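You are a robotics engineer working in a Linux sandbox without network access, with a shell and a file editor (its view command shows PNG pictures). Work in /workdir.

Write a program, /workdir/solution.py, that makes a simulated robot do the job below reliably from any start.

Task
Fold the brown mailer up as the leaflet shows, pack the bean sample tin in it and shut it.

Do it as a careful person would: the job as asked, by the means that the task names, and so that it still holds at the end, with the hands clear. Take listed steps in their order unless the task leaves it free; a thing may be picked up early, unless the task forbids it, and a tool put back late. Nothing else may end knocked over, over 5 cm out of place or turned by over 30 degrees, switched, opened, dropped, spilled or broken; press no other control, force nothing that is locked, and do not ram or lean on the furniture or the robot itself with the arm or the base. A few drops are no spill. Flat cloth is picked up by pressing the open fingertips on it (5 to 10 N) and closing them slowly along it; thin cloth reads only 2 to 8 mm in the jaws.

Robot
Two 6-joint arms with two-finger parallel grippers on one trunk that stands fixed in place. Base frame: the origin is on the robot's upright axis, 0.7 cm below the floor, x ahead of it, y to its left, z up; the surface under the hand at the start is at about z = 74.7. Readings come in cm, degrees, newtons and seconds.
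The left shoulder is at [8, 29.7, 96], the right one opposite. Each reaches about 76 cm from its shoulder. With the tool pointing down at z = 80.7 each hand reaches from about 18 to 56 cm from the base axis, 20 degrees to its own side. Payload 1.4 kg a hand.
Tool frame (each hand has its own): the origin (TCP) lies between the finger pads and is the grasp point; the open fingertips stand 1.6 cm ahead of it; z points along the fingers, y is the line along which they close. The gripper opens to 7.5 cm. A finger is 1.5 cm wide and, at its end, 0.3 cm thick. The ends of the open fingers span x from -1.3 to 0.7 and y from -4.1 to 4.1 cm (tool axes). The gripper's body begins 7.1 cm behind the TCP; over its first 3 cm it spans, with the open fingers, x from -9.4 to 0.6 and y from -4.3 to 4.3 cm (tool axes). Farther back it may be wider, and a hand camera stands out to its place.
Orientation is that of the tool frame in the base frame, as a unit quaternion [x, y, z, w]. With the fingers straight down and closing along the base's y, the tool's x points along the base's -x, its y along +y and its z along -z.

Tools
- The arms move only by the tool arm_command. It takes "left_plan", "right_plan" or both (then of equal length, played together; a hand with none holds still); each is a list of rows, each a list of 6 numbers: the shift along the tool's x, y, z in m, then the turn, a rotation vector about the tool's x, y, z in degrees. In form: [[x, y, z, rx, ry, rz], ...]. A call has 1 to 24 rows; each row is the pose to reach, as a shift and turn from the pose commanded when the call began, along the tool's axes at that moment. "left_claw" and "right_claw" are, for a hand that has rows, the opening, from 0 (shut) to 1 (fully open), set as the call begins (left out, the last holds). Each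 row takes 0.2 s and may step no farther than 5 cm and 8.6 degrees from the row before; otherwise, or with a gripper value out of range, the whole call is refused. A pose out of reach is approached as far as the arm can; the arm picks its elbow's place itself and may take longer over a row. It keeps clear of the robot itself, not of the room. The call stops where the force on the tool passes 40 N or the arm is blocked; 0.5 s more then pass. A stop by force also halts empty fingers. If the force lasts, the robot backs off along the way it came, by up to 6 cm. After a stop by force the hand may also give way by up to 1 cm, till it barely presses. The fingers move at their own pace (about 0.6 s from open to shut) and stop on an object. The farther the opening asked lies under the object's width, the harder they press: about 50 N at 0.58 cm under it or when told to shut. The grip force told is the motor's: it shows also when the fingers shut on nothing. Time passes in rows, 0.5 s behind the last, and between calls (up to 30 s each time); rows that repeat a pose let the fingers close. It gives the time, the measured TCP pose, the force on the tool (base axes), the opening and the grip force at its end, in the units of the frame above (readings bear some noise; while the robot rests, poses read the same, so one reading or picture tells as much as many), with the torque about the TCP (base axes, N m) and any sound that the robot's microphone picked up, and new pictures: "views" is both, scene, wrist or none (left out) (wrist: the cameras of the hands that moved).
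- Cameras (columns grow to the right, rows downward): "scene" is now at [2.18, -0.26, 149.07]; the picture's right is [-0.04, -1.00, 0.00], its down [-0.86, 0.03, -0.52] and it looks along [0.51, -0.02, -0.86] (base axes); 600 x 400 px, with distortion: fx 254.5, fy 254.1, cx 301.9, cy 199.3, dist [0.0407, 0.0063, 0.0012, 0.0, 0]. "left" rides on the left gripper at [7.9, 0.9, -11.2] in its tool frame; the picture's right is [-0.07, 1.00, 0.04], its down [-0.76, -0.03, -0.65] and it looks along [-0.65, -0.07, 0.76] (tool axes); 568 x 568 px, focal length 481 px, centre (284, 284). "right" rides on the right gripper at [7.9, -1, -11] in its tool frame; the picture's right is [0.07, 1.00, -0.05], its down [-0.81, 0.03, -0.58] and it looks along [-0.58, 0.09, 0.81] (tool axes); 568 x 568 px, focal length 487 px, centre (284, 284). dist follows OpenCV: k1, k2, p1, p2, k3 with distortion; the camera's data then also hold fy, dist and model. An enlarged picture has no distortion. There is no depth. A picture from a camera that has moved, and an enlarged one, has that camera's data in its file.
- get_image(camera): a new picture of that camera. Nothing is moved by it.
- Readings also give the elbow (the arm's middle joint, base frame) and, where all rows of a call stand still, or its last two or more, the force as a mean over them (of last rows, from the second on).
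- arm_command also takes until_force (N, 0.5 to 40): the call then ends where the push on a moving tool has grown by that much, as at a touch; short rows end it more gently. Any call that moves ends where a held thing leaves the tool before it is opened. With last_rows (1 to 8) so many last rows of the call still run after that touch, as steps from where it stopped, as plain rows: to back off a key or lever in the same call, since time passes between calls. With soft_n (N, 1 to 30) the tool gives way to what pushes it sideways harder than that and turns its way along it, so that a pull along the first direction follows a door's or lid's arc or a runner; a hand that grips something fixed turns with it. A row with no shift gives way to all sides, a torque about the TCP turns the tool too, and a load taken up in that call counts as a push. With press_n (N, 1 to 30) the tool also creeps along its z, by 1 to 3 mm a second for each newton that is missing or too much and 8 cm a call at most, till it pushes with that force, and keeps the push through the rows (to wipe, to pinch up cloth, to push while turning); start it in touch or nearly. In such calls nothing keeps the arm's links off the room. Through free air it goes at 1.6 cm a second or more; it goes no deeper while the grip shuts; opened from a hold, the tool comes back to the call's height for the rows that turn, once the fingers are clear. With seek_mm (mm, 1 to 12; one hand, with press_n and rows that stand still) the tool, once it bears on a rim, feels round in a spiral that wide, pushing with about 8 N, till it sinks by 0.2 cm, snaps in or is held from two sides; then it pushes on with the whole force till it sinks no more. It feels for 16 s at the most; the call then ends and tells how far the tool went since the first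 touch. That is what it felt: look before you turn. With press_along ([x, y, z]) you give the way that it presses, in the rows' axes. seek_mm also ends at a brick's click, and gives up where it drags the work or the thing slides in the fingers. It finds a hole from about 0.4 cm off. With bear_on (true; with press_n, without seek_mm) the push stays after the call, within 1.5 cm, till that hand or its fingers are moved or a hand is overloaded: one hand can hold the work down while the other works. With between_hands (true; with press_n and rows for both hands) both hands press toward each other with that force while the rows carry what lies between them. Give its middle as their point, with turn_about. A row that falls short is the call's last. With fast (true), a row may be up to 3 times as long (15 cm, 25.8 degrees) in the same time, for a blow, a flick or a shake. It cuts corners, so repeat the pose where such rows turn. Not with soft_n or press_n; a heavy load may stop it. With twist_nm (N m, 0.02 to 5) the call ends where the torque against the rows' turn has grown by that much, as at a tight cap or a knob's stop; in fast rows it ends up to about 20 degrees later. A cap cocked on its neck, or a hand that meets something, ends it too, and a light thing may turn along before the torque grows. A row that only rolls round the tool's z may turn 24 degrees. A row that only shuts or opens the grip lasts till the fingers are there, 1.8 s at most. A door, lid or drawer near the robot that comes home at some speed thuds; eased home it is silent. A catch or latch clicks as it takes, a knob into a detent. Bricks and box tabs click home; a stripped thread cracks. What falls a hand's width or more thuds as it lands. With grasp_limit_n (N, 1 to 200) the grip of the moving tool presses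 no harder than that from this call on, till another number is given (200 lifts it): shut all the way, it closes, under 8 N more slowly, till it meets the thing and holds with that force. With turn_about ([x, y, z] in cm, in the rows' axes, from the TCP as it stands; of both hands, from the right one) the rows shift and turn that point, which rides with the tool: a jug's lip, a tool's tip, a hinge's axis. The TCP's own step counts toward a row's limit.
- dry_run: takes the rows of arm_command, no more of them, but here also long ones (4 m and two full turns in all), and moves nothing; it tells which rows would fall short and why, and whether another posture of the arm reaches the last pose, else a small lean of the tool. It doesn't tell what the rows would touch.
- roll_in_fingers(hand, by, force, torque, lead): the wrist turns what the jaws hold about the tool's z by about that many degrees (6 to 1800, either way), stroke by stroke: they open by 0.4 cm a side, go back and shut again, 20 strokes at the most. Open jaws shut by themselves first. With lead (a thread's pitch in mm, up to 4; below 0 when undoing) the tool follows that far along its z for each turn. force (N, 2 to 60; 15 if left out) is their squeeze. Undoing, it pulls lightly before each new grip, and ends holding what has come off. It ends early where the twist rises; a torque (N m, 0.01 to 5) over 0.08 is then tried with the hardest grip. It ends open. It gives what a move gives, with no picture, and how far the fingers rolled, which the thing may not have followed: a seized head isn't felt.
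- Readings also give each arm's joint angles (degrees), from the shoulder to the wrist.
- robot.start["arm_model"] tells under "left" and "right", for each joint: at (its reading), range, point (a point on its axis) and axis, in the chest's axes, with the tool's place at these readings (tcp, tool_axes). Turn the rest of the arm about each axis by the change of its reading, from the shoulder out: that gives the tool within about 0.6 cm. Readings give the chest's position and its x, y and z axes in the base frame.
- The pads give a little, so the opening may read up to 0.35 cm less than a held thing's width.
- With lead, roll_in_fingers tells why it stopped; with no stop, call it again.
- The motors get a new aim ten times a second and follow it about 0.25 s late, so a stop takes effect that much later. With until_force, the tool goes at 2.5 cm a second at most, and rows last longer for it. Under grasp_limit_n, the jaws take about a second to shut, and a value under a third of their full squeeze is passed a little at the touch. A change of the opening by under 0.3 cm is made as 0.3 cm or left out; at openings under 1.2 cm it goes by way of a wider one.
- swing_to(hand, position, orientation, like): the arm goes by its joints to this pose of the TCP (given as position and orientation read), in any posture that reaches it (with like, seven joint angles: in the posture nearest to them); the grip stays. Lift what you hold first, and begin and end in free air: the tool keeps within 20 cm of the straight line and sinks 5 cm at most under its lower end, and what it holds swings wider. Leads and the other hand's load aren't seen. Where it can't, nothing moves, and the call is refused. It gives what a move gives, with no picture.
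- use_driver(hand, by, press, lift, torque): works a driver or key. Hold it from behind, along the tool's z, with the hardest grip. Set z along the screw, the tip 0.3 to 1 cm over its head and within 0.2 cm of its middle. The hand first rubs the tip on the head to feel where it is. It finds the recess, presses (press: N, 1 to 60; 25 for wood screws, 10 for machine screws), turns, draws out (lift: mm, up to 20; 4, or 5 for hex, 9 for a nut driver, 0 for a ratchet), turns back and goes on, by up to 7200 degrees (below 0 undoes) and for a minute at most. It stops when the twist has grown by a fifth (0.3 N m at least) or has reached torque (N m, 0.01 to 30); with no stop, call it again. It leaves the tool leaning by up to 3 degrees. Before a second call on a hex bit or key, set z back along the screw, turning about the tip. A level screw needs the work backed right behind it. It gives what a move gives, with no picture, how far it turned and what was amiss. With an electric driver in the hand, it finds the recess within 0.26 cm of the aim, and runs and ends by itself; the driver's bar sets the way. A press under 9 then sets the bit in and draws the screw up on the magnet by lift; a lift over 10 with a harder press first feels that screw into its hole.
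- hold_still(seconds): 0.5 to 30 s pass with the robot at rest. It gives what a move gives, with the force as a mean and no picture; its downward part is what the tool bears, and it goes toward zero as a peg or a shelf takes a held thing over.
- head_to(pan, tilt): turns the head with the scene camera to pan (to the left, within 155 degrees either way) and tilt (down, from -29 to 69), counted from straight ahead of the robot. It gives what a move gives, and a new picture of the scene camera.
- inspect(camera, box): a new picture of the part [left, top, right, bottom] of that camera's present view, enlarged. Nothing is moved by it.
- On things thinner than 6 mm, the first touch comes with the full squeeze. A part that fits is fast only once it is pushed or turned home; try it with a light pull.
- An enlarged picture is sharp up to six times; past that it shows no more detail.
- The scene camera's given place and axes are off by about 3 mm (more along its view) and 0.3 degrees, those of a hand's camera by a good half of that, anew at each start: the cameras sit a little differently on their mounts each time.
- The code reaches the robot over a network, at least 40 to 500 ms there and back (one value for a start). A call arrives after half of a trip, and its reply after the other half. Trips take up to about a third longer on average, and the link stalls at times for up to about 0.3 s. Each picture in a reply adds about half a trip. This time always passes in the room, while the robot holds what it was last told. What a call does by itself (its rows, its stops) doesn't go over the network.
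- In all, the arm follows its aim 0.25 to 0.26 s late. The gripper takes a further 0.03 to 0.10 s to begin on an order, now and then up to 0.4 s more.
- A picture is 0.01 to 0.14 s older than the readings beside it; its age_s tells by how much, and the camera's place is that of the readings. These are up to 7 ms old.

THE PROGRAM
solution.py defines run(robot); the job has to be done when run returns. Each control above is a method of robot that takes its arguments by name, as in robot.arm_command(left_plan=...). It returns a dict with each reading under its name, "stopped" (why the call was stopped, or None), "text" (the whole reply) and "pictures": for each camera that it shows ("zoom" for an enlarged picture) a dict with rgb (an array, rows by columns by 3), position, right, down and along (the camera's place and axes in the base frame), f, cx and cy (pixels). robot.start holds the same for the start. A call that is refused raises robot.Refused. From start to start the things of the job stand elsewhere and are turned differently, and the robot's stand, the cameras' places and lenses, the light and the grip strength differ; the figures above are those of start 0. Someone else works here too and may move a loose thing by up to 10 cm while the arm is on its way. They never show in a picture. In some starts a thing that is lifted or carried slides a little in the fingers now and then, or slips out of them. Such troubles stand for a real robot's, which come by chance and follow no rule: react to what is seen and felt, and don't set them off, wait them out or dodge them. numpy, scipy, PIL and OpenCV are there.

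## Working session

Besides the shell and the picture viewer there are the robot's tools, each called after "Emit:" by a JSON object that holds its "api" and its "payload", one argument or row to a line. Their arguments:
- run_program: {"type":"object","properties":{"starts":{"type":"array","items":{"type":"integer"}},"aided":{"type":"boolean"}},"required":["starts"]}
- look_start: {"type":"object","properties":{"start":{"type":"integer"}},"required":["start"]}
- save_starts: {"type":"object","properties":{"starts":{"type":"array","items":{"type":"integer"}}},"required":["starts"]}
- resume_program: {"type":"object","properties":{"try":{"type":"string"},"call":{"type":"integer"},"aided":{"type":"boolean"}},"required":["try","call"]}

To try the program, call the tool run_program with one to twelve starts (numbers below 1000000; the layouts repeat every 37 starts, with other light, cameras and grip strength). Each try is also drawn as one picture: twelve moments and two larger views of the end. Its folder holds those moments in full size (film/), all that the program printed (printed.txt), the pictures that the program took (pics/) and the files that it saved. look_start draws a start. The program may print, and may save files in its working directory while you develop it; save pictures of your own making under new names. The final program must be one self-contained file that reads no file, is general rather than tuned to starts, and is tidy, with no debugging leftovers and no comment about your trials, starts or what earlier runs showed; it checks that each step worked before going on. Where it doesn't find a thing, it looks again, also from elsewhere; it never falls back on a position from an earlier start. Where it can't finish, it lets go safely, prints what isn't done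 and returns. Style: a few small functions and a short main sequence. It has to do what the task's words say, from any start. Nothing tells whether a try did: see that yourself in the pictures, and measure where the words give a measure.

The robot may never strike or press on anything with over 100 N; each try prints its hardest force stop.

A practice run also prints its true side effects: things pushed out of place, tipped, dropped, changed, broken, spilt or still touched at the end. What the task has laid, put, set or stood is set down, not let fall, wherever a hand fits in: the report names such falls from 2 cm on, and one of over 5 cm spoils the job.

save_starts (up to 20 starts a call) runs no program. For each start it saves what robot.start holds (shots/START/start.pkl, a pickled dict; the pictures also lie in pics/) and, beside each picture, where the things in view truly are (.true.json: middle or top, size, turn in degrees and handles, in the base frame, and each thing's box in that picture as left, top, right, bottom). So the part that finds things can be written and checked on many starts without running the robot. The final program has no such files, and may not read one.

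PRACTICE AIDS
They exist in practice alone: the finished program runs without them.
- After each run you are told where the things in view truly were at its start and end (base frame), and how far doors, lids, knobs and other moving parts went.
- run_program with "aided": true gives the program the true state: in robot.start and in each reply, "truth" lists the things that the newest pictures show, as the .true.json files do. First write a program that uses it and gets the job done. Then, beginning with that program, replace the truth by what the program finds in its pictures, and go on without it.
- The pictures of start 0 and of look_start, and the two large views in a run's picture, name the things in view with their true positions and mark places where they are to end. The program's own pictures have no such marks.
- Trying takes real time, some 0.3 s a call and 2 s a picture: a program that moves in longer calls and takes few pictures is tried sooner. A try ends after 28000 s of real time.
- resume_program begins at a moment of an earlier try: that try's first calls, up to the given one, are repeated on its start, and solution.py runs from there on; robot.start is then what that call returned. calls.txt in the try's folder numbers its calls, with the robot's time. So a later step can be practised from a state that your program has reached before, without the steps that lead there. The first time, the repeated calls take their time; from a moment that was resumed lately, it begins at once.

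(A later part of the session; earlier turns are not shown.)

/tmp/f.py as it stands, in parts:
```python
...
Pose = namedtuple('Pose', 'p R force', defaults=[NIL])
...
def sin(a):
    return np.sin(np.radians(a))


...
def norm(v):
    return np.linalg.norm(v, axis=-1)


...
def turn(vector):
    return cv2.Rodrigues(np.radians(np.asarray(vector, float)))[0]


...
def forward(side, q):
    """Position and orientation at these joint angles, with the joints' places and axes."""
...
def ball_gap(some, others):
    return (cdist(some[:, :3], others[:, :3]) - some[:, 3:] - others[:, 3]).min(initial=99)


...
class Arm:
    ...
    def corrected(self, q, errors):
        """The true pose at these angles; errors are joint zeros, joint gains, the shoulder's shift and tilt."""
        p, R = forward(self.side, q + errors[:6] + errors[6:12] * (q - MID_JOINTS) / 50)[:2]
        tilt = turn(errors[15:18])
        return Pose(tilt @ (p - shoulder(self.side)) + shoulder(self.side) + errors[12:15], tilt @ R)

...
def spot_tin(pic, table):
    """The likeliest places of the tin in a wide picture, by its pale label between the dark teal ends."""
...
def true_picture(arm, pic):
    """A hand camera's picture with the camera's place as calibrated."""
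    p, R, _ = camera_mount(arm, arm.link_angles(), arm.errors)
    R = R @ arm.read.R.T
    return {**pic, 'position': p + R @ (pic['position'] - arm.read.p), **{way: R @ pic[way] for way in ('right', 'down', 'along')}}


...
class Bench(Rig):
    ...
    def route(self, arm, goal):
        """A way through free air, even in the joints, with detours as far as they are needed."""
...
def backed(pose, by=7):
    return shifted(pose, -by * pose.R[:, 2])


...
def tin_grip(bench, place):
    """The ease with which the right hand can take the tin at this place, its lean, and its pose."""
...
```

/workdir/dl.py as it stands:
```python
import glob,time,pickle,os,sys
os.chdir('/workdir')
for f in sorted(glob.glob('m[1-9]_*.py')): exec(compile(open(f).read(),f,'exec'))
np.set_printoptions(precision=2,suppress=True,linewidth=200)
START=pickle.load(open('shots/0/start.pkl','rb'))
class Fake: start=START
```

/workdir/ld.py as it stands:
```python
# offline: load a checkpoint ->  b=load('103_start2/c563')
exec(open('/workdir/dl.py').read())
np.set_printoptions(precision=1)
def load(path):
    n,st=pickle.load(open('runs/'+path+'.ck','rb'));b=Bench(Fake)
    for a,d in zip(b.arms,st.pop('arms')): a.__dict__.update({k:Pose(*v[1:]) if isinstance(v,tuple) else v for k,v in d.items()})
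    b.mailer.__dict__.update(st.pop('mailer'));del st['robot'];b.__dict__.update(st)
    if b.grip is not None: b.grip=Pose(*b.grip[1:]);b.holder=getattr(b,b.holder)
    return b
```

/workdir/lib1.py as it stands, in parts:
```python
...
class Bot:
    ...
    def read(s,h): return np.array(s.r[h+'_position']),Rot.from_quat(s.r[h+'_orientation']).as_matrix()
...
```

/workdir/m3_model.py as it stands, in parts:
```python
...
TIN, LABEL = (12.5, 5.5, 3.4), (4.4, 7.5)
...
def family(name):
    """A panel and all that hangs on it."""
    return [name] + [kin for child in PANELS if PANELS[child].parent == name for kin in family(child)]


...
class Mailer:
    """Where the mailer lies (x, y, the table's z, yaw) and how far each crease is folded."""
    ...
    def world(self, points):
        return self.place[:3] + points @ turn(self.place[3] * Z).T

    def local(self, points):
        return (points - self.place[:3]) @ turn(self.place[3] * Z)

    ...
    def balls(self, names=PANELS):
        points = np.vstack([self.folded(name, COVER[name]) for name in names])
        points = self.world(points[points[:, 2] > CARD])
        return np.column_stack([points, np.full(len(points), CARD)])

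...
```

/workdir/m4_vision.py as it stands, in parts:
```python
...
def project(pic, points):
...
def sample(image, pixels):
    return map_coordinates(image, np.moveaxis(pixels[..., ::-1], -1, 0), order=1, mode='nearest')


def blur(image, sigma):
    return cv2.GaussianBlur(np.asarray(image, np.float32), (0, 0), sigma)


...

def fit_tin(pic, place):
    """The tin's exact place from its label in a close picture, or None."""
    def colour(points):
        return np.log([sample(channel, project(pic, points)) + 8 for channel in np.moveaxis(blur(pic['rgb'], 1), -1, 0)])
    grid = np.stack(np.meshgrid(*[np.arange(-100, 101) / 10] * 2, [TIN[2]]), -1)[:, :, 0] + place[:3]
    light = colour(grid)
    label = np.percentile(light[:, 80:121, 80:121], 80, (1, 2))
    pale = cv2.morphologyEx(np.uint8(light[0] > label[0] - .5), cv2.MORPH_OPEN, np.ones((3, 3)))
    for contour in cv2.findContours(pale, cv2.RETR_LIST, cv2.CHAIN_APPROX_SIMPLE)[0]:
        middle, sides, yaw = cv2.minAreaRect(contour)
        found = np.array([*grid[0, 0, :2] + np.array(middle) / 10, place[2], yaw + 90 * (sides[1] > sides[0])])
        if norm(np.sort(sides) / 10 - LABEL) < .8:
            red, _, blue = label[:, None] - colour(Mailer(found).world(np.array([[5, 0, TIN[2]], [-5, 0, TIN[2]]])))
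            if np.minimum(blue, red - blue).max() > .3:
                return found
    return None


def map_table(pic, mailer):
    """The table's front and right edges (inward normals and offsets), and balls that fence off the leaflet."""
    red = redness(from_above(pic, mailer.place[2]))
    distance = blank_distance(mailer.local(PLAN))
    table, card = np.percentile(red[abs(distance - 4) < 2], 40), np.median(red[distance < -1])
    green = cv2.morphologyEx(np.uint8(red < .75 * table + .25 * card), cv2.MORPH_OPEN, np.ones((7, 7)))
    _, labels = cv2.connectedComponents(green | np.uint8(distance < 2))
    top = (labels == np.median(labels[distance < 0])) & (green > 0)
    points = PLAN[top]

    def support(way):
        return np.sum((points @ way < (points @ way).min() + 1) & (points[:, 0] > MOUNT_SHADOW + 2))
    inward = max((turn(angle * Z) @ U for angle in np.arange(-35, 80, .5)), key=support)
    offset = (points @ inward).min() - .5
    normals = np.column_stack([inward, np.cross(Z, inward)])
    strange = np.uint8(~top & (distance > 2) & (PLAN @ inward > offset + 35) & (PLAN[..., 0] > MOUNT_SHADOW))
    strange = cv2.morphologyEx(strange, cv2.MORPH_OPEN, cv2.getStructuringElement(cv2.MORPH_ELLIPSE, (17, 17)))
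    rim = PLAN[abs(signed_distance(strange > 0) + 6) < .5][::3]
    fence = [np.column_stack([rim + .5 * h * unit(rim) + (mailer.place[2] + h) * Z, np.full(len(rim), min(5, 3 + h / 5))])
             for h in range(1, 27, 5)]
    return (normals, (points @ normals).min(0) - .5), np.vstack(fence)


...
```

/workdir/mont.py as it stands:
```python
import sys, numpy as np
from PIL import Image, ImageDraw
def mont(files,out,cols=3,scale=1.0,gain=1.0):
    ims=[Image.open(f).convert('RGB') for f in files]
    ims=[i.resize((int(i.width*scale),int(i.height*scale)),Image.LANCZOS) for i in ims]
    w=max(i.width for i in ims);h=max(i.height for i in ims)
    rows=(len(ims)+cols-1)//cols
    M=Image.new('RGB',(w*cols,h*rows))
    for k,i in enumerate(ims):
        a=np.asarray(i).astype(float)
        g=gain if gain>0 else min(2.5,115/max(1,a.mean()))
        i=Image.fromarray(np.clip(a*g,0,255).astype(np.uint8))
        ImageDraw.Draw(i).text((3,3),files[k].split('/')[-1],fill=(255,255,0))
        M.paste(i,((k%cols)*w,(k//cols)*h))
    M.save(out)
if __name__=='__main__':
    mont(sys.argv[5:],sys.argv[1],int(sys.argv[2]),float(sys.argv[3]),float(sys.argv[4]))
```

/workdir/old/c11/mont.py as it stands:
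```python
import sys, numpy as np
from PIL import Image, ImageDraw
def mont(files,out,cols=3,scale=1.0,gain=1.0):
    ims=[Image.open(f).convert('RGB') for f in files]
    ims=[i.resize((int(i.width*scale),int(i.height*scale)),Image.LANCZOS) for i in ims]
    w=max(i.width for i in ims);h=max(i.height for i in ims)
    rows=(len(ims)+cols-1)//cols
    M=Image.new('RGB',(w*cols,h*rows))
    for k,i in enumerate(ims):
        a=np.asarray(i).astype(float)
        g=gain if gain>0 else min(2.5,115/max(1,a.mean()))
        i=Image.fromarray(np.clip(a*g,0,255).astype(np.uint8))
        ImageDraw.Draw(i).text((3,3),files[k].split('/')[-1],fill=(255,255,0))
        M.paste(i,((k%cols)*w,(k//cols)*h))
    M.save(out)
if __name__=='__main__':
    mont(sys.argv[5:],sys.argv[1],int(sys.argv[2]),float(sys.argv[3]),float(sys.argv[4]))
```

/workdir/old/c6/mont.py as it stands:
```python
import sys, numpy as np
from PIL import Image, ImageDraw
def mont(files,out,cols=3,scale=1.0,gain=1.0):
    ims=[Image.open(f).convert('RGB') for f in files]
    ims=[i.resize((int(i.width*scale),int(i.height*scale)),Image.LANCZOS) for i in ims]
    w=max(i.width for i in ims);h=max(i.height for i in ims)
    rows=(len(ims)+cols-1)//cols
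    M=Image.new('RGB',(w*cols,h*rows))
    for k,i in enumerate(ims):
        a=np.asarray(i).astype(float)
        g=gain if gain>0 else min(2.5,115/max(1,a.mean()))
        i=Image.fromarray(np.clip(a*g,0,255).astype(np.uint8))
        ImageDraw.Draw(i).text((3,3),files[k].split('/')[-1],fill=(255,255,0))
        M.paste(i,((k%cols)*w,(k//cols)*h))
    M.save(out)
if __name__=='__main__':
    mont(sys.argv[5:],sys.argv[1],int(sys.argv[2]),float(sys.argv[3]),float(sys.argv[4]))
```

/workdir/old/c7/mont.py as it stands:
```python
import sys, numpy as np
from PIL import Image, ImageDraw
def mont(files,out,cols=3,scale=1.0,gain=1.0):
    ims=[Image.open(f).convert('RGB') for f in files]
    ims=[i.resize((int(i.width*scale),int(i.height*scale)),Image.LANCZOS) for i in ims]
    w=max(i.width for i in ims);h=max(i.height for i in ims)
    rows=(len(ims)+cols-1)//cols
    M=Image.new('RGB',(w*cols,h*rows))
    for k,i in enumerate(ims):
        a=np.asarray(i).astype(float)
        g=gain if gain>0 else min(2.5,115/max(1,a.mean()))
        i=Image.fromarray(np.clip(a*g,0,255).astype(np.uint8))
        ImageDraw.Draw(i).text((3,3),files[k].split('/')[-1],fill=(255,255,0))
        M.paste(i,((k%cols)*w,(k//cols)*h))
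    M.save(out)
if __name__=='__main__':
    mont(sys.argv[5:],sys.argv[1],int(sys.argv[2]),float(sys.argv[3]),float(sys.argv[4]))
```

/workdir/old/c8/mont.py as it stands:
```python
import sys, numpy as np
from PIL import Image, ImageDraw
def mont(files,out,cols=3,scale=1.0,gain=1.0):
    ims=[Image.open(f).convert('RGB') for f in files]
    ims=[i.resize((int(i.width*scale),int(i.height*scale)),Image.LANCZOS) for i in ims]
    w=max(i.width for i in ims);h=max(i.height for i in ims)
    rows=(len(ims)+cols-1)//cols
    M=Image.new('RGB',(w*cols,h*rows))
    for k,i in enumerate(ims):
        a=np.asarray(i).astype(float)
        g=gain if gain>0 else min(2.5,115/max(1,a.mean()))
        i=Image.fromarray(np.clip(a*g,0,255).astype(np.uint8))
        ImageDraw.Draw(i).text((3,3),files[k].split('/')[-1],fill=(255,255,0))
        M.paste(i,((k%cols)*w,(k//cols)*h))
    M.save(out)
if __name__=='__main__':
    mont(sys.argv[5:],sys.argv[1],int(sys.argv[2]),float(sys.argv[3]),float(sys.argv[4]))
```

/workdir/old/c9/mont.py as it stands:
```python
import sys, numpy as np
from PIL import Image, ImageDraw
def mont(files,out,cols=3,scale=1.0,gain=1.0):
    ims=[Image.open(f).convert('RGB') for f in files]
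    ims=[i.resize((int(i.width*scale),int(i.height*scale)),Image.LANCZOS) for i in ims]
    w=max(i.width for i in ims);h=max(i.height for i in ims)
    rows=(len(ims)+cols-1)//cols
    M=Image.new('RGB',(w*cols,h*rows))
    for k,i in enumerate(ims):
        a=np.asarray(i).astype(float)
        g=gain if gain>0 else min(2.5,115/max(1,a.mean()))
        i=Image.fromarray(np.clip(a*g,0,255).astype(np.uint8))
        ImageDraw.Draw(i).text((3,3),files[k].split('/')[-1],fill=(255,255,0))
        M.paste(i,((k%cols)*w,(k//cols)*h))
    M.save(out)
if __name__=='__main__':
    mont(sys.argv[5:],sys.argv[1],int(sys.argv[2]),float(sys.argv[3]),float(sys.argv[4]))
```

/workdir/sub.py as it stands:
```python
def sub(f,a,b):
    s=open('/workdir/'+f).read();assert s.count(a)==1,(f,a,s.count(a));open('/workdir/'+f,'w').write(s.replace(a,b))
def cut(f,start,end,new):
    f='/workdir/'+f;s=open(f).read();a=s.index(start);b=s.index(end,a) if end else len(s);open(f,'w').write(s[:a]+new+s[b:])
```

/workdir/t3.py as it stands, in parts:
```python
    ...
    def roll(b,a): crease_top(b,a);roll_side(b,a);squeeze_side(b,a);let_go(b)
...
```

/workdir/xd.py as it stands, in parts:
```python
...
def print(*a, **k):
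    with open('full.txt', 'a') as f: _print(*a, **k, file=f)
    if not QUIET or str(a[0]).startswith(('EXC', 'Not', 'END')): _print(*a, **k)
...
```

View /workdir/runs/118_start112/film.png

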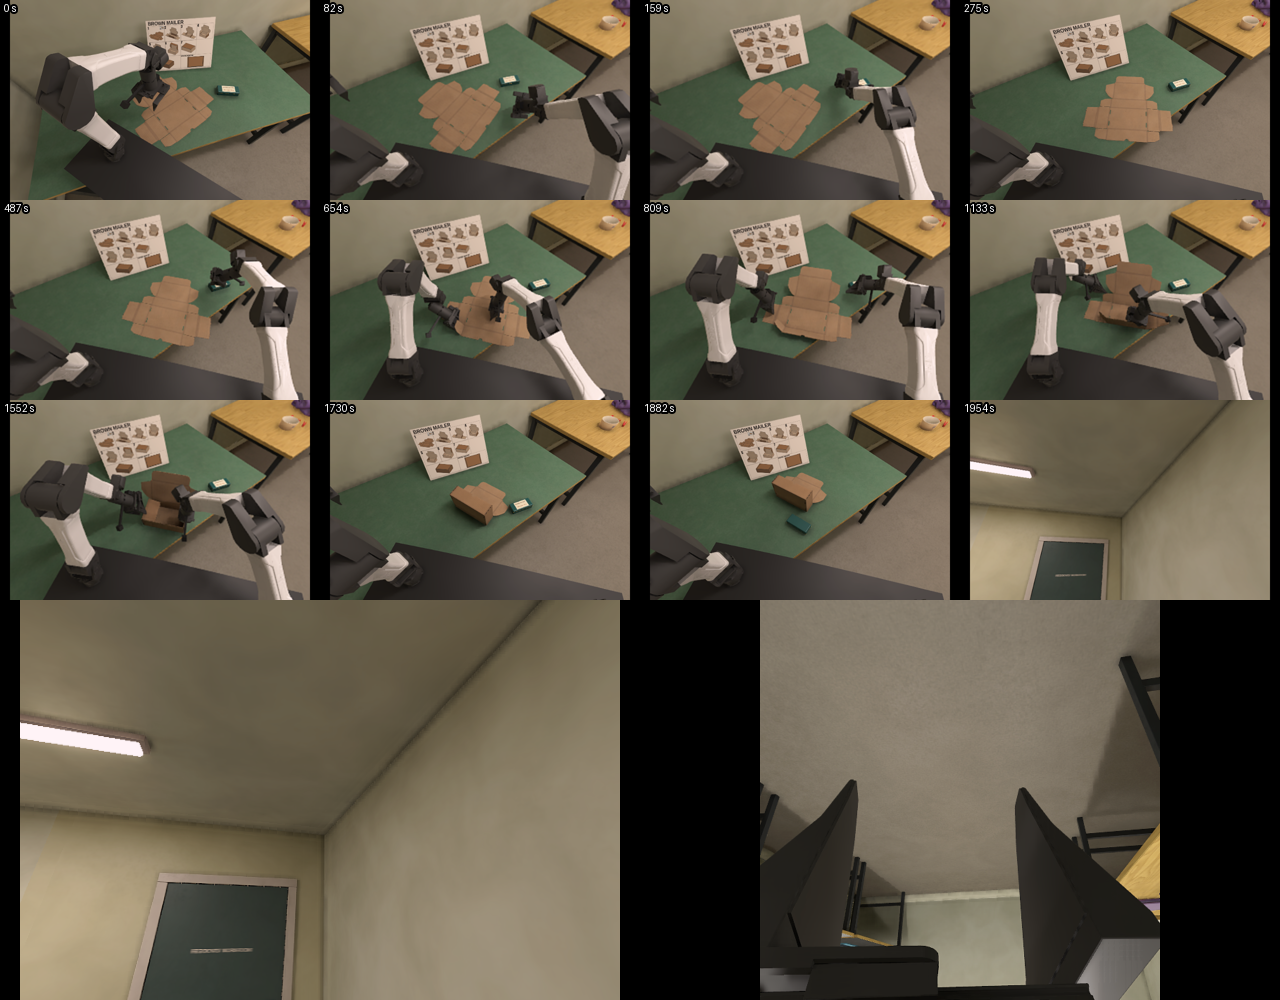

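```bash
cd /workdir && cat > t9.py <<'E'
exec(open('ld.py').read())
b=load('118_start112/c611');print(b.mailer.place)
L=pickle.load(open('runs/118_start112/log.pkl','rb'))
k=[i for i,e in enumerate(L) if not e[1]][-1]
for e in L[k-4:k+4]: print(e[:3],b.mailer.local(b.right.corrected(e[2],b.right.errors).p))
E
python t9.py; ./ft 118 125 'pack the tin' 'wing' | cut -c1-120; ./ft 118 124 'pack the tin' 'wing'| cut -c1-120; for s in 116 124; do ./ft 118 $s station 'turn the' | cut -c1-120; done; ./ft 118 118 '## 359' 'ear' | head; ./ft 118 125 '## 301' 'ear' | head
```

```text
[ 41.6   9.3  73.8 -91.8]
(-1, True, array([ 24.5,  60.4,  50.3,  55.1, 116.6,  83.4])) [20.3 17.7  7. ]
(-1, True, array([ 20.3,  68.1,  49.4,  45.9, 115.6,  78.9])) [23.1 20.6  1. ]
(-1, True, array([ 20.7,  67.4,  50.4,  46.4, 116.2,  79.6])) [23.1 20.1  1.1]
(-1, True, array([ 20.4,  64.6,  43. ,  57.2, 115.7,  79.1])) [23.2 20.   6.6]
(-1, False, array([ 17.2,  63.2,  48.1,  22.6, 102.9,  71.3])) [18.5 30.6 10.7]
(-1, True, array([ 17.2,  63.1,  47.7,  22.6, 103. ,  71.5])) [18.4 30.8 11. ]
(-1, True, array([ 19.2,  46.4,  60.4,  27.4, 104.3,  73. ])) [18.3 25.9 18.9]
(-1, True, array([-51.6,  -8.3,  91. ,  67.2,  91.2,   8.4])) [ 62.8 -14.1  32.2]
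## 602 pack the tin 2228s
 slide right 0 [74.5 -22.6 75.1 137.2] [74.5 -22.6 78.5] [64 -20 78.5] [64 -20] [-.4 .7 -.5] 1.1 1.7
 LOOK 22 moved [0 -.1 .6] 
## 619 pack the tin 2250s
 slide right 0 [72.4 -22 75.1 137.7] [72.4 -22 78.5] [64 -20 78.5] [64 -20] [-.1 -.7 -.7] 1.0 1.7
 LOOK 23 moved [0 -.1 .6] 
## 629 pack the tin 2264s
 tin [64.9 -20.2 75.1 137.3] None
Trying to pack the tin: the tin is not where it was
 LOOK 24 moved [.1 -.3 -.4] back=90 
## 645 pack the tin 2287s
 tin [64.9 -20.2 75.1 137.4] [64.7 -20.4 75.1 135.8]
Trying to pack the tin: the tin is not in the fingers
 LOOK 25 moved [.3 -.3 2.2] 
## 663 pack the tin 2319s
 tin [64.7 -20.4 75.1 137.8] [64.6 -20.4 75.1 138]
 680 put 5.48 r tip [-.9 -.5 2.5] err [.1 -.5 .9] m55 
 LOOK 26 moved [-.1 0 .3] front=89 
## 687 right wing 2371s
## 555 pack the tin 2031s
 tin [54.3 -35.8 75.2 120.6] [54.2 -35.5 75.2 121]
 >> stopped in row 6 (right hand): the held thing left the tool; the commanded pose is now the measured one
Trying to pack the tin: the tin slipped
 SWING left [.1 .2 .2 .1 .1 .2]
 SWING right [-.5 -1 2.1 .6 -1.2 -1.1]
 LOOK 18 moved [0 -.1 -.3] 
## 569 pack the tin 2050s
 tin [54.2 -35.8 75.2 121.6] [54.1 -35.6 75.2 121.4]
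 579 put 5.47 r tip [-.7 -.7 1.8] err [.3 -.7 .2] m56 
 LOOK 19 moved [0 -.1 -.8] front=90 
## 586 right wing 2086s
station [41 2 73.9 -90] blank [30.2 8.2 73.9 -46.1] tin [61.1 -13 73.9 4.9] edge 40 12
## 52 slide the tin aside 100s
 slide right 0 [61.1 -13 73.9 4.9] [61.1 -13 77.3] [54 -30 77.3] [54 -30] [-.1 .5 -.9] 2.2 5.0
Trying to slide the tin aside: the fingers did not land on what they were to slide
## 64 slide the tin aside 124s
 slide right 0 [64 -6 73.9 180] [64 -6 77.3] [54 -30 77.3] [54 -30] [-.1 .5 -.9] 1.8 5.0
## 75 turn the mailer to face the robot 152s
station [40 -2 75.1 -90] blank [37.6 7.1 75.1 -58.5] tin [61.7 -21.4 75.1 90] edge 32 18
## 54 slide the tin aside 95s
 slide right 0 [61.7 -21.4 75.1 90] [61.7 -21.4 78.5] [52 -34 78.5] [52 -34] [0 .3 -1] 1.7 2.9
Trying to slide the tin aside: the fingers did not land on what they were to slide
## 66 slide the tin aside 115s
 slide right 5 [54.1 -22.9 75.1 90] [56.1 -14.5 77] [53 -30.4 77] [52 -34] [0 -.3 -1] 2.3 2.9
## 77 turn the mailer to face the robot 141s
## 359 left back ear 1255s
## 359 hold the front 1255s
 LOOK 8 moved [-.1 -.2 -.2] front=52 
 369 around r tip [6.9 -8.4 2.5] err [.1 -.1 -.1] m36 
 370 pinched .20 r tip [6.6 -7.2 3] err [-.2 .4 .2] m37 MOVED [.4 0 .1 -.7] tilt 1 front=68 Louter=0 
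 >> stopped in row 3 (right hand): the force on the tool passed its limit at 40 N (the readings are from after the stop); the commanded pose is now the measured one
Trying to hold the front: the right hand was stopped
 SWING left [.1 .1 .3 .1 0 .1]
 SWING right [1.2 .1 -2.3 2.1 1.9 2]
 LOOK 9 moved [.6 .1 -.7] front=49 back=61 RfrontE=75 
## 301 lock the right wall 821s
## 301 right back ear 821s
## 301 hold the front 821s
## 301 turn the mailer to face the robot 821s
 drag [41 3 75.1 -90] [-14 0 .3] [7 0 .3]
 LOOK 5 moved [-.4 -.1 -2] 
 323 around l tip [-6.6 -8.7 2.3] err [.2 .1 .1] m19 
 324 pinched .22 l tip [-5.9 -7.4 3.3] err [.9 .8 .7] m20 MOVED [.8 -.6 .4 .1] tilt 2 front=56 back=64 
 >> stopped in row 5 (left hand): the force on the tool passed its limit at 40 N (the readings are from after the stop); the commanded pose is now the measured one
Trying to hold the front: the left hand was stopped
```

```bash
cd /workdir && sed -n '600,634p' runs/118_start112/calls.txt | awk '{printf "%s:%s ", $1, $4}'; ls runs/118_start112/pics | tail -52 | xargs; cat > t9.py <<'E'
exec(open('ld.py').read())
for c in 600,611,631,642: b=load('118_start112/c%d'%c);print(c,b.mailer.place,b.tp,{k:round(v) for k,v in b.mailer.folds.items() if k in family('lid')})
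E
python t9.py
```

```text
600:inspect 601:arm_command 602:arm_command 603:arm_command 604:arm_command 605:arm_command 606:arm_command 607:arm_command 608:arm_command 609:inspect 610:head_to 611:inspect 612:arm_command 613:arm_command 614:arm_command 615:get_image 616:arm_command 617:get_image 618:arm_command 619:arm_command 620:arm_command 621:arm_command 622:arm_command 623:arm_command 624:arm_command 625:swing_to 626:arm_command 627:arm_command 628:swing_to 629:inspect 630:head_to 631:inspect 632:arm_command 633:arm_command 634:arm_command 736_right.json 736_right.png 739_right.json 739_right.png 741_right.json 741_right.png 744_right.json 744_right.png 746_right.json 746_right.png 749_right.json 749_right.png 752_zoom.json 752_zoom.png 753_scene.json 753_scene.png 754_zoom.json 754_zoom.png 755_zoom.json 755_zoom.png 756_zoom.json 756_zoom.png 757_zoom.json 757_zoom.png 758_scene.json 758_scene.png 759_zoom.json 759_zoom.png 760_zoom.json 760_zoom.png 761_zoom.json 761_zoom.png 762_zoom.json 762_zoom.png 765_right.json 765_right.png 767_right.json 767_right.png 770_right.json 770_right.png 772_right.json 772_right.png 774_right.json 774_right.png 777_right.json 777_right.png 779_right.json 779_right.png 782_right.json 782_right.png 785_scene.json 785_scene.png
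600 [ 41.6   9.3  73.8 -91.8] [ 41.5   9.7  73.8 -92.    0. ] {'lid': -12, 'tuck': 0, 'right wing': 0, 'left wing': -2}
611 [ 41.6   9.3  73.8 -91.8] [ 41.5   9.7  73.8 -92.    0. ] {'lid': -12, 'tuck': 0, 'right wing': 0, 'left wing': -2}
631 [ 41.6  11.5  73.8 -91.8] [  42.1   16.5   80.4 -105.3   84. ] {'lid': 8, 'tuck': 0, 'right wing': 51, 'left wing': 34}
642 [ 40.   12.3  73.8 -91.8] [  40.4   18.9   80.4 -112.9   84. ] {'lid': 9, 'tuck': 0, 'right wing': 51, 'left wing': 34}
```

```bash
cd /workdir/runs/118_start112/pics && ls *.png | awk '$1>"655" && $1<"720"' | xargs; python /workdir/mont.py /tmp/m.png 4 0.45 1 $(ls $PWD/*.png | awk -F/ '$6>"672" && $6<"700"')
```

```text
655_zoom.png 664_zoom.png 665_scene.png 666_zoom.png 670_right.png 672_right.png 684_zoom.png 685_scene.png 686_zoom.png 695_zoom.png 696_scene.png 697_zoom.png 701_right.png 716_zoom.png 717_zoom.png 718_scene.png 719_zoom.png
```

View /tmp/m.png

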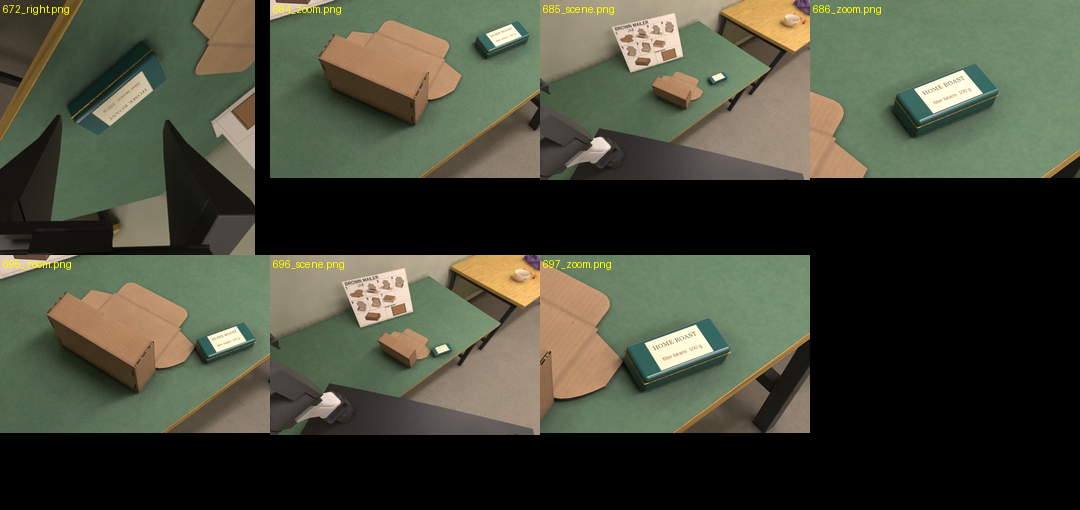

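```bash
cd /workdir/runs/118_start112/pics && python /workdir/mont.py /tmp/m.png 3 0.55 1 $PWD/664_zoom.png $PWD/670_right.png $(ls /workdir/runs/118_start125/pics/*right.png | tail -5 | head -4); cd /workdir; cat > t9.py <<'E'
exec(open('ld.py').read())
b=load('118_start112/c611');a=b.right
L=pickle.load(open('runs/118_start112/log.pkl','rb'))
k=[i for i,e in enumerate(L) if not e[1]][-1]
for e in L[k-8:k-2]: p=a.corrected(e[2],a.errors);print(e[2],e[3],b.mailer.local(p.p),ball_gap(a.balls(p,7.5),b.mailer.balls()))
e,lean,take=tin_grip(b,b.tin);print(e,lean,b.mailer.local(take.p),turn(-b.mailer.place[3]*Z)@take.R)
a.gap=7.5
w=b.route(a,backed(take));print(np.array([ball_gap(a.balls(p,7.5),b.mailer.balls()) for p in w]))
E
python t9.py
```

```text
[-59.9 -14.8  95.   72.3  90.1   0.1] [-59.7 -14.1  96.   73.5  91.   -0.3] [ 61.6 -20.2  32.2] 50.4578389305208
[  7.2  44.2  58.4  57.6 109.8  67.5] [  7.3  45.9  56.3  56.6 111.1  68.6] [34.8 18.1 16.3] 9.326341301940632
[ 23.8  59.4  48.4  54.  115.2  84.7] [ 24.7  62.1  49.3  53.3 117.8  84.5] [19.7 19.4  8.9] -0.2977138627277555
[ 1.7 42.  79.4 35.2 64.3 15.8] [ 1.4 39.5 80.5 33.7 63.1 14.6] [28.5 14.1 10.6] 10.893384734187544
[ 24.5  60.4  50.3  55.1 116.6  83.4] [ 24.7  62.1  49.3  56.5 117.8  84.5] [20.3 17.7  7. ] -1.3235010721841882
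[ 20.3  68.1  49.4  45.9 115.6  78.9] [ 20.1  69.7  48.6  44.4 115.   78.5] [23.1 20.6  1. ] 2.7225742571298976
1.179057605619751 30 [23.1 20.4  1.2] [[-0.8 -0.5  0.4]
 [-0.4  0.8  0.4]
 [-0.5  0.1 -0.9]]
[50.8 51.  50.1 49.  47.8 46.5 45.2 43.7 42.2 40.7 39.1 37.3 35.5 33.7 31.7 29.7 27.6 25.4 23.2 20.7 18.  15.4 12.7  9.9  7.1  4.3  1.6 -0.5 -1.  -1.2]
```

View /tmp/m.png

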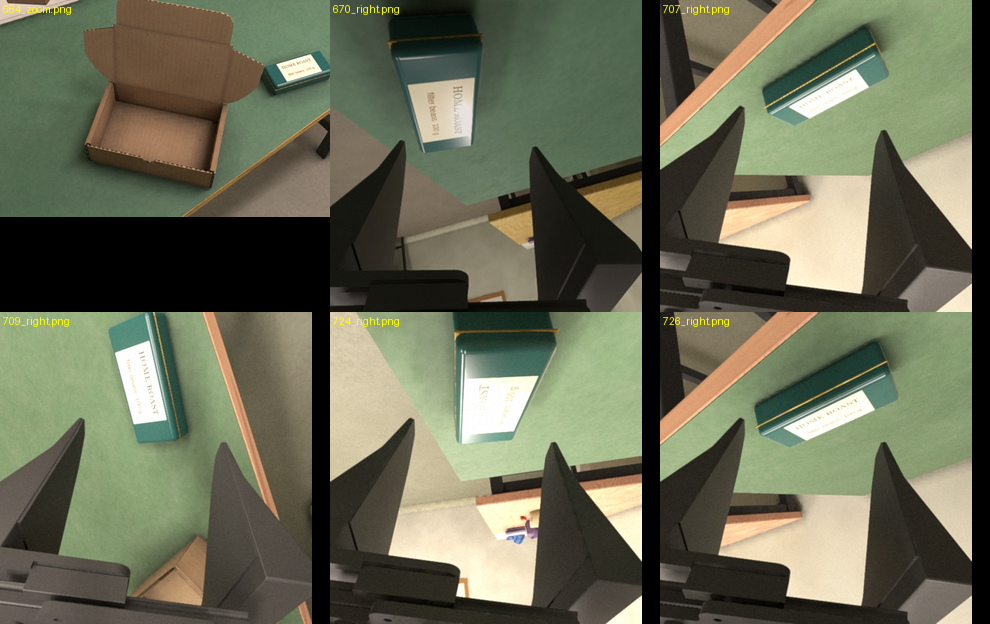

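```bash
cd /workdir && grep -h -o "vision [0-9]*" runs/11[0-4]*/full.txt runs/118_start1{1[3-9],2?,30}/full.txt | sort -k2 -n | head -8 | xargs; grep -h -o "vision [-0-9]*" runs/118_start112/full.txt | tail -7 | xargs; cat > e.py <<'E'
from sub import *
cut('m4_vision.py','def fit_tin','def map_table','''def fit_tin(pic, place):
    """The tin's exact place from the four edges of its label in a close picture, or None."""
    def colour(points):
        return np.log([sample(channel, project(pic, points)) + 8 for channel in channels])

    def match(yaw):
        points = Mailer([*place[:3], yaw]).world(grid)
        across, along = np.tanh(np.array(np.gradient(blur(colour(points)[0], 1))) / .08)
        ends, sides = cv2.blur(along, (1, 2 * width + 1)), cv2.blur(across, (2 * length + 1, 1))
        edges = blur(sum(s * (np.roll(ends, s * length, 1) + np.roll(sides, s * width, 0)) for s in (1, -1)) / 4, 1)
        return edges.max(), *points.reshape(-1, 3)[edges.argmax(), :2], place[2], yaw
    channels, (width, length) = np.moveaxis(blur(pic['rgb'], 1), -1, 0), (int(5 * side) for side in LABEL)
    grid = np.stack(np.meshgrid(*[np.arange(-70, 71) / 10] * 2, [TIN[2]]), -1)[:, :, 0]
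    share, *found = max(map(match, place[3] + np.arange(-15, 16)))
    ends = Mailer(found).world(np.array([[5, 0, TIN[2]], [-5, 0, TIN[2]]]))
    red, _, blue = np.percentile(colour(Mailer(found).world(grid[50:91, 50:91])), 80, (1, 2))[:, None] - colour(ends)
    print('  fit_tin %.2f %.2f' % (share, np.minimum(blue, red - blue).max()))
    return np.array(found) if share > .55 and np.minimum(blue, red - blue).max() > .3 else None


''')
E
cp m4_vision.py /tmp/oldvis.py; python e.py; cat runs/118_start112/pics/670_right.json | head -c 900; ls runs/118_start112/pics | grep true | head -3
```

```text
vision 270 vision 277 vision 283 vision 283 vision 288 vision 288 vision 290 vision 293
vision 773 vision 775 vision 277 vision 281 vision 234 vision 226 vision 269
{"position": [51.36, -0.33, 88.82], "right": [0.778, 0.5648, 0.2751], "down": [0.0629, -0.5057, 0.8604], "along": [0.625, -0.6521, -0.429], "f": 449.8, "cx": 284.0, "cy": 284.0, "age_s": 0.038}
```

```bash
cd /workdir && cat > t10.py <<'E'
exec(open('ld.py').read())
import json,io,contextlib
from PIL import Image
s=open('/tmp/oldvis.py').read();exec(s[s.index('def fit_tin'):s.index('def map_table')].replace('def fit_tin','def old_tin'))
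def pic(f):
    p={k:np.array(v) if isinstance(v,list) else v for k,v in json.load(open(f[:-3]+'json')).items()};p['rgb']=np.array(Image.open(f).convert('RGB'));return p
def both(p,pl):
    o=io.StringIO()
    with contextlib.redirect_stdout(o): n=fit_tin(p,pl)
    return n,old_tin(p,pl),[float(x) for x in o.getvalue().split()[1:]]
H=[];W=[]
for d in sorted(glob.glob('runs/11[348]_*')):
    P=sorted(glob.glob(d+'/pics/*.png'));T=open(d+'/full.txt').read()
    ck=re.findall(r'## (\d+) pack the tin.*\n  tin',T)
    if not ck: continue
    b=load(d[5:]+'/c'+ck[0]);a=b.right
    S=[i for i,f in enumerate(P[:-1]) if 'scene' in f and 'zoom' in P[i+1]]
    for i in [S[1],S[-2],S[-1]]:
        c=spot_tin(pic(P[i]),b.mailer.place[2])
        if not c: continue
        n,o,sc=both(pic(P[i+1]),c[0]);H.append(sc)
        if n is None or o is None or norm((n-o)[:2])>.25 or abs(sin((n-o)[3]))>.04: print('H',P[i+1][5:],n,o,sc)
    L=[e for e in pickle.load(open(d+'/log.pkl','rb')) if e[0]==-1]
    C=np.array([(lambda p,R,*_:p+R@[7.9,-1,-12.6])(*forward(-1,e[2])) for e in L])
    for f in [f for f in P if 'right' in f and int(f.split('/')[-1][:3])>500]:
        p=pic(f);e=L[norm(C-p['position']).argmin()];a.q=e[2];a.read=Pose(*forward(-1,e[2])[:2]);a.command=Pose(*forward(-1,e[3])[:2])
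        p=true_picture(a,p)
        if 'start112' in d and f[-13:]>'700':
            for c in spot_tin(p,b.tin[2]): print('neg',f[-13:],c,both(p,c))
            continue
        n,o,sc=both(p,b.tin);W.append(sc)
        if n is None or o is None or norm((n-o)[:2])>.25 or abs(sin((n-o)[3]))>.04: print('W',f[5:],b.tin,n,o,sc)
for X in H,W: print(len(X),np.round(np.percentile(X,[0,5,25,50],axis=0).T*100))
E
time python t10.py
```

```text
W 114_start78/pics/641_right.png [ 60.2 -33.5  74.1 121.3] [ 60.1 -33.3  74.1 121.3] None [0.83, 0.33]
W 114_start78/pics/649_right.png [ 60.2 -33.5  74.1 121.3] [ 60.2 -33.4  74.1 121.3] None [0.83, 0.34]
W 114_start78/pics/657_right.png [ 60.2 -33.5  74.1 121.3] [ 60.2 -33.4  74.1 121.3] None [0.83, 0.34]
W 114_start78/pics/665_right.png [ 60.2 -33.5  74.1 121.3] [ 60.2 -33.4  74.1 121.3] None [0.83, 0.36]
W 114_start78/pics/673_right.png [ 60.2 -33.5  74.1 121.3] None None [0.81, 0.28]
W 114_start78/pics/681_right.png [ 60.2 -33.5  74.1 121.3] [ 60.2 -33.4  74.1 121.3] None [0.83, 0.33]
W 114_start78/pics/689_right.png [ 60.2 -33.5  74.1 121.3] [ 60.2 -33.4  74.1 121.3] None [0.82, 0.31]
H 118_start112/pics/754_zoom.png None None [0.39, 0.01]
H 118_start112/pics/759_zoom.png None None [0.4, -0.0]
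W 118_start112/pics/670_right.png [ 61.2 -14.5  73.8 121. ] None None [0.92, 0.28]
neg 701_right.png [ 52.   -8.5  73.8 120. ] (array([ 52.2,  -8.3,  73.8, 124. ]), array([ 52.2,  -8.3,  73.8, 124.2]), [0.94, 0.81])
neg 701_right.png [50.5  1.  73.8 60. ] (None, None, [0.43, 0.24])
neg 701_right.png [47.   7.5 73.8  0. ] (None, None, [0.29, 0.34])
neg 701_right.png [21.  28.5 73.8  0. ] (None, None, [0.22, 0.42])
neg 732_right.png [ 66.5  12.   73.8 110. ] (None, None, [0.32, 0.31])
neg 732_right.png [ 76.5  15.   73.8 110. ] (None, None, [0.37, 0.24])
neg 732_right.png [ 68.5  25.5  73.8 130. ] (None, None, [0.37, 0.31])
neg 732_right.png [ 83.5  17.5  73.8 140. ] (None, None, [0.28, 0.17])
neg 734_right.png [74.  11.5 73.8 30. ] (None, None, [0.27, 0.37])
neg 734_right.png [ 63.   43.5  73.8 120. ] (None, None, [0.47, 0.0])
neg 734_right.png [ 38.5   4.5  73.8 130. ] (None, None, [0.38, 0.47])
neg 734_right.png [75.5 23.  73.8 90. ] (None, None, [0.37, 0.35])
neg 736_right.png [ 79.5 -63.   73.8  30. ] (None, None, [0.26, -0.04])
neg 736_right.png [ 42.   23.5  73.8 140. ] (None, None, [0.39, -0.0])
neg 736_right.png [ 82.  -39.   73.8  60. ] (None, None, [0.38, -0.03])
neg 736_right.png [ 97.5  17.   73.8 120. ] (None, None, [0.28, 0.32])
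neg 739_right.png [70.  22.5 73.8 60. ] (None, None, [0.26, 0.08])
neg 739_right.png [ 73.   16.   73.8 170. ] (None, None, [0.34, 0.13])
neg 741_right.png [ 29.5   5.   73.8 170. ] (None, None, [0.2, 0.02])
neg 741_right.png [ 82.5  56.   73.8 170. ] (None, None, [0.2, -0.01])
neg 741_right.png [ 78.5  43.5  73.8 160. ] (None, None, [0.21, -0.0])
neg 741_right.png [ 76.5  81.5  73.8 170. ] (None, None, [0.35, 0.0])
neg 744_right.png [32.5  1.  73.8 10. ] (None, None, [0.23, 0.11])
neg 744_right.png [67.5 23.  73.8 10. ] (None, None, [0.33, -0.0])
neg 744_right.png [37.5 -4.5 73.8 70. ] (None, None, [0.38, -0.07])
neg 744_right.png [78.   9.  73.8 10. ] (None, None, [0.33, 0.06])
neg 746_right.png [61.  16.5 73.8  0. ] (None, None, [0.26, -0.07])
neg 746_right.png [61.5  7.  73.8  0. ] (None, None, [0.27, 0.36])
neg 746_right.png [ 60.5  40.   73.8 150. ] (None, None, [0.25, -0.0])
neg 746_right.png [ 29.   12.   73.8 160. ] (None, None, [0.24, 0.04])
neg 749_right.png [ 86.5 -36.5  73.8  50. ] (None, None, [0.55, 0.1])
neg 749_right.png [ 37.  -14.   73.8 140. ] (None, None, [0.31, 0.0])
neg 749_right.png [ 44.5 -45.5  73.8  40. ] (None, None, [0.33, -0.01])
neg 765_right.png [ 77.   11.5  73.8 100. ] (None, None, [0.25, -0.01])
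neg 765_right.png [84.  12.5 73.8 90. ] (None, None, [0.26, -0.0])
neg 765_right.png [91.5 13.5 73.8 90. ] (None, None, [0.25, -0.0])
neg 765_right.png [ 92.   80.   73.8 130. ] (None, None, [0.47, -0.06])
neg 767_right.png [ 39.5   4.5  73.8 130. ] (None, None, [0.14, 0.04])
neg 767_right.png [ 30.   13.   73.8 170. ] (None, None, [0.24, -0.24])
neg 767_right.png [ 61.5  79.5  73.8 170. ] (None, None, [0.23, -0.01])
neg 767_right.png [62.5 49.5 73.8  0. ] (None, None, [0.25, 0.0])
neg 770_right.png [ 83.   64.5  73.8 140. ] (None, None, [0.27, -0.02])
neg 770_right.png [ 88.5  69.   73.8 100. ] (None, None, [0.24, -0.02])
neg 770_right.png [ 78.   59.5  73.8 150. ] (None, None, [0.25, 0.0])
neg 770_right.png [96.  22.5 73.8 90. ] (None, None, [0.41, -0.06])
neg 772_right.png [71.  24.5 73.8 60. ] (None, None, [0.28, 0.08])
neg 774_right.png [77.  11.  73.8  0. ] (None, None, [0.22, 0.04])
neg 774_right.png [ 77.   37.5  73.8 160. ] (None, None, [0.44, 0.02])
neg 774_right.png [ 80.   44.   73.8 160. ] (None, None, [0.42, 0.02])
neg 774_right.png [ 74.   31.   73.8 140. ] (None, None, [0.44, 0.02])
neg 777_right.png [70.  30.5 73.8  0. ] (None, None, [0.35, 0.02])
neg 777_right.png [ 73.   37.   73.8 160. ] (None, None, [0.47, 0.02])
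neg 777_right.png [64.  41.5 73.8 40. ] (None, None, [0.37, -0.04])
neg 777_right.png [ 96.   18.   73.8 130. ] (None, None, [0.23, -0.02])
neg 779_right.png [ 61.5  27.   73.8 130. ] (None, None, [0.29, 0.43])
neg 779_right.png [74.  22.  73.8 70. ] (None, None, [0.38, 0.11])
neg 782_right.png [ 76.5 -46.   73.8  40. ] (None, None, [0.39, 0.01])
neg 782_right.png [ 39.5 -11.   73.8 100. ] (None, None, [0.36, 0.16])
W 118_start115/pics/679_right.png [ 58.5 -34.3  73.4 115.3] [ 58.6 -34.2  73.4 115.3] None [0.91, 1.12]
W 118_start125/pics/690_right.png [ 64.9 -20.2  75.1 137.3] None None [0.69, 0.23]
W 118_start125/pics/692_right.png [ 64.9 -20.2  75.1 137.3] None None [0.84, 0.27]
W 118_start125/pics/694_right.png [ 64.9 -20.2  75.1 137.3] None None [0.69, 0.19]
W 118_start125/pics/705_right.png [ 64.9 -20.2  75.1 137.3] None None [0.71, 0.24]
W 118_start125/pics/707_right.png [ 64.9 -20.2  75.1 137.3] None None [0.81, 0.23]
W 118_start125/pics/724_right.png [ 64.9 -20.2  75.1 137.3] None None [0.6, 0.24]
W 118_start125/pics/726_right.png [ 64.9 -20.2  75.1 137.3] None None [0.8, 0.21]
99 [[39. 93. 95. 96.]
 [ 0. 51. 64. 75.]]
50 [[60. 70. 83. 94.]
 [19. 23. 33. 54.]]
real	0m25.750s
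user	0m25.335s
sys	0m0.293s
```

```bash
cd /workdir && grep -n "share > " m4_vision.py && sed -n '/^def tin_grip/,/^# ---.*shutting/p' m8_shut.py && sed -n '/^def pinch_front/,/^def fold_ear/p' m7_steps.py
```

```text
148:    return np.array(found) if share > .55 and np.minimum(blue, red - blue).max() > .3 else None
def tin_grip(bench, place):
    """The ease with which the right hand can take the tin at this place, its lean, and its pose."""
    things = np.vstack([bench.fence, bench.mailer.balls()])

    def option(tilt, lean, flip):
        pose = Pose(place[:3] + (1 + abs(tilt) / 40) * Z, turn((place[3] + flip) * Z) @ turn(tilt * U) @ axes(slant(lean), U))
        margin = min(bench.right.angles_for(each)[1] for each in (backed(pose), pose, shifted(pose, 6 * Z)))
        return min(margin / 8, ball_gap(bench.right.balls(pose, 7.5), things) / 1.5), lean, pose
    return first_good((option(*each) for each in product((0, 8, -8, 15, -15), (15, 8, 22, 30), (0, 180))), lambda found: found[0])


def take_tin(bench, arm, take):
    def sight(pose):
        bench.travel(arm, pose, 7.5)
        return fit_tin(bench.look_from(arm), bench.tin)
    seen = sight(backed(take))
    if seen is None:
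        seen = first_found(map(sight, viewpoints(bench, arm, 2, [bench.mailer.local(bench.tin[:3])])))
        bench.travel(arm, backed(take))
    print('  tin', bench.tin, seen)
    if seen is None or norm(seen[:2] - bench.tin[:2]) > .9 or abs(sin(seen[3] - bench.tin[3])) > .15:
        raise Failed('the tin is not where it was')
    take = shifted(take, (seen - bench.tin)[:3] * .7)
    if not (bench.move({arm: [take]}, 1.) and bench.move({arm: [take] * 8}, gap=0, grasp_limit_n=45)
            and abs(arm.gap - TIN[1]) < .5):
        raise Failed('the tin is not in the fingers')
    balls, bench.tin = tin_balls(bench.tin), None
    arm.load = np.column_stack([(balls[:, :3] - take.p) @ take.R, balls[:, 3]])
    if not bench.move({arm: [shifted(take, 6 * Z)]}, 1.):
        raise Failed('the tin slipped')


def pack_tin(bench):
    arm, (ease, lean, take) = bench.right, tin_grip(bench, bench.tin)
    if ease < .7:
        return slide_tin(bench, lambda place: min(tin_grip(bench, place + [1, y, 0, 0])[0] for y in (-1, 1)))
    put = Pose(np.array([-1, 0, 1.6]), turn(7 * U) @ axes(slant(lean), U))
    take_tin(bench, arm, take)
    reach(bench, arm, shifted(put, 8 * Z - V), None)
    stroke(bench, arm, [shifted(put, .7 * Z)])
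    stroke(bench, arm, [shifted(put, NIL, -4 * Z)], .3)
    note(bench, 'put %.2f' % arm.gap, arm)
    arm.load = NOTHING
    stroke(bench, arm, [put] * 4, gap=6.3)
    stroke(bench, arm, [shifted(put, 8 * Z - V)], 1.5)


# ---------------------------------------------------------------- shutting
def pinch_front(bench, arm):
    """Hold the front wall upright, and the mailer down by it."""
    take_front(bench, arm)
    stroke(bench, arm, [front_grip(arm, 90)])
    bench.holder, bench.grip, bench.held, bench.mailer.folds['front'] = arm, front_grip(arm, 90), 'front', 90
    note(bench, 'upright', arm)


def fold_ear(bench, arm, wall):
```

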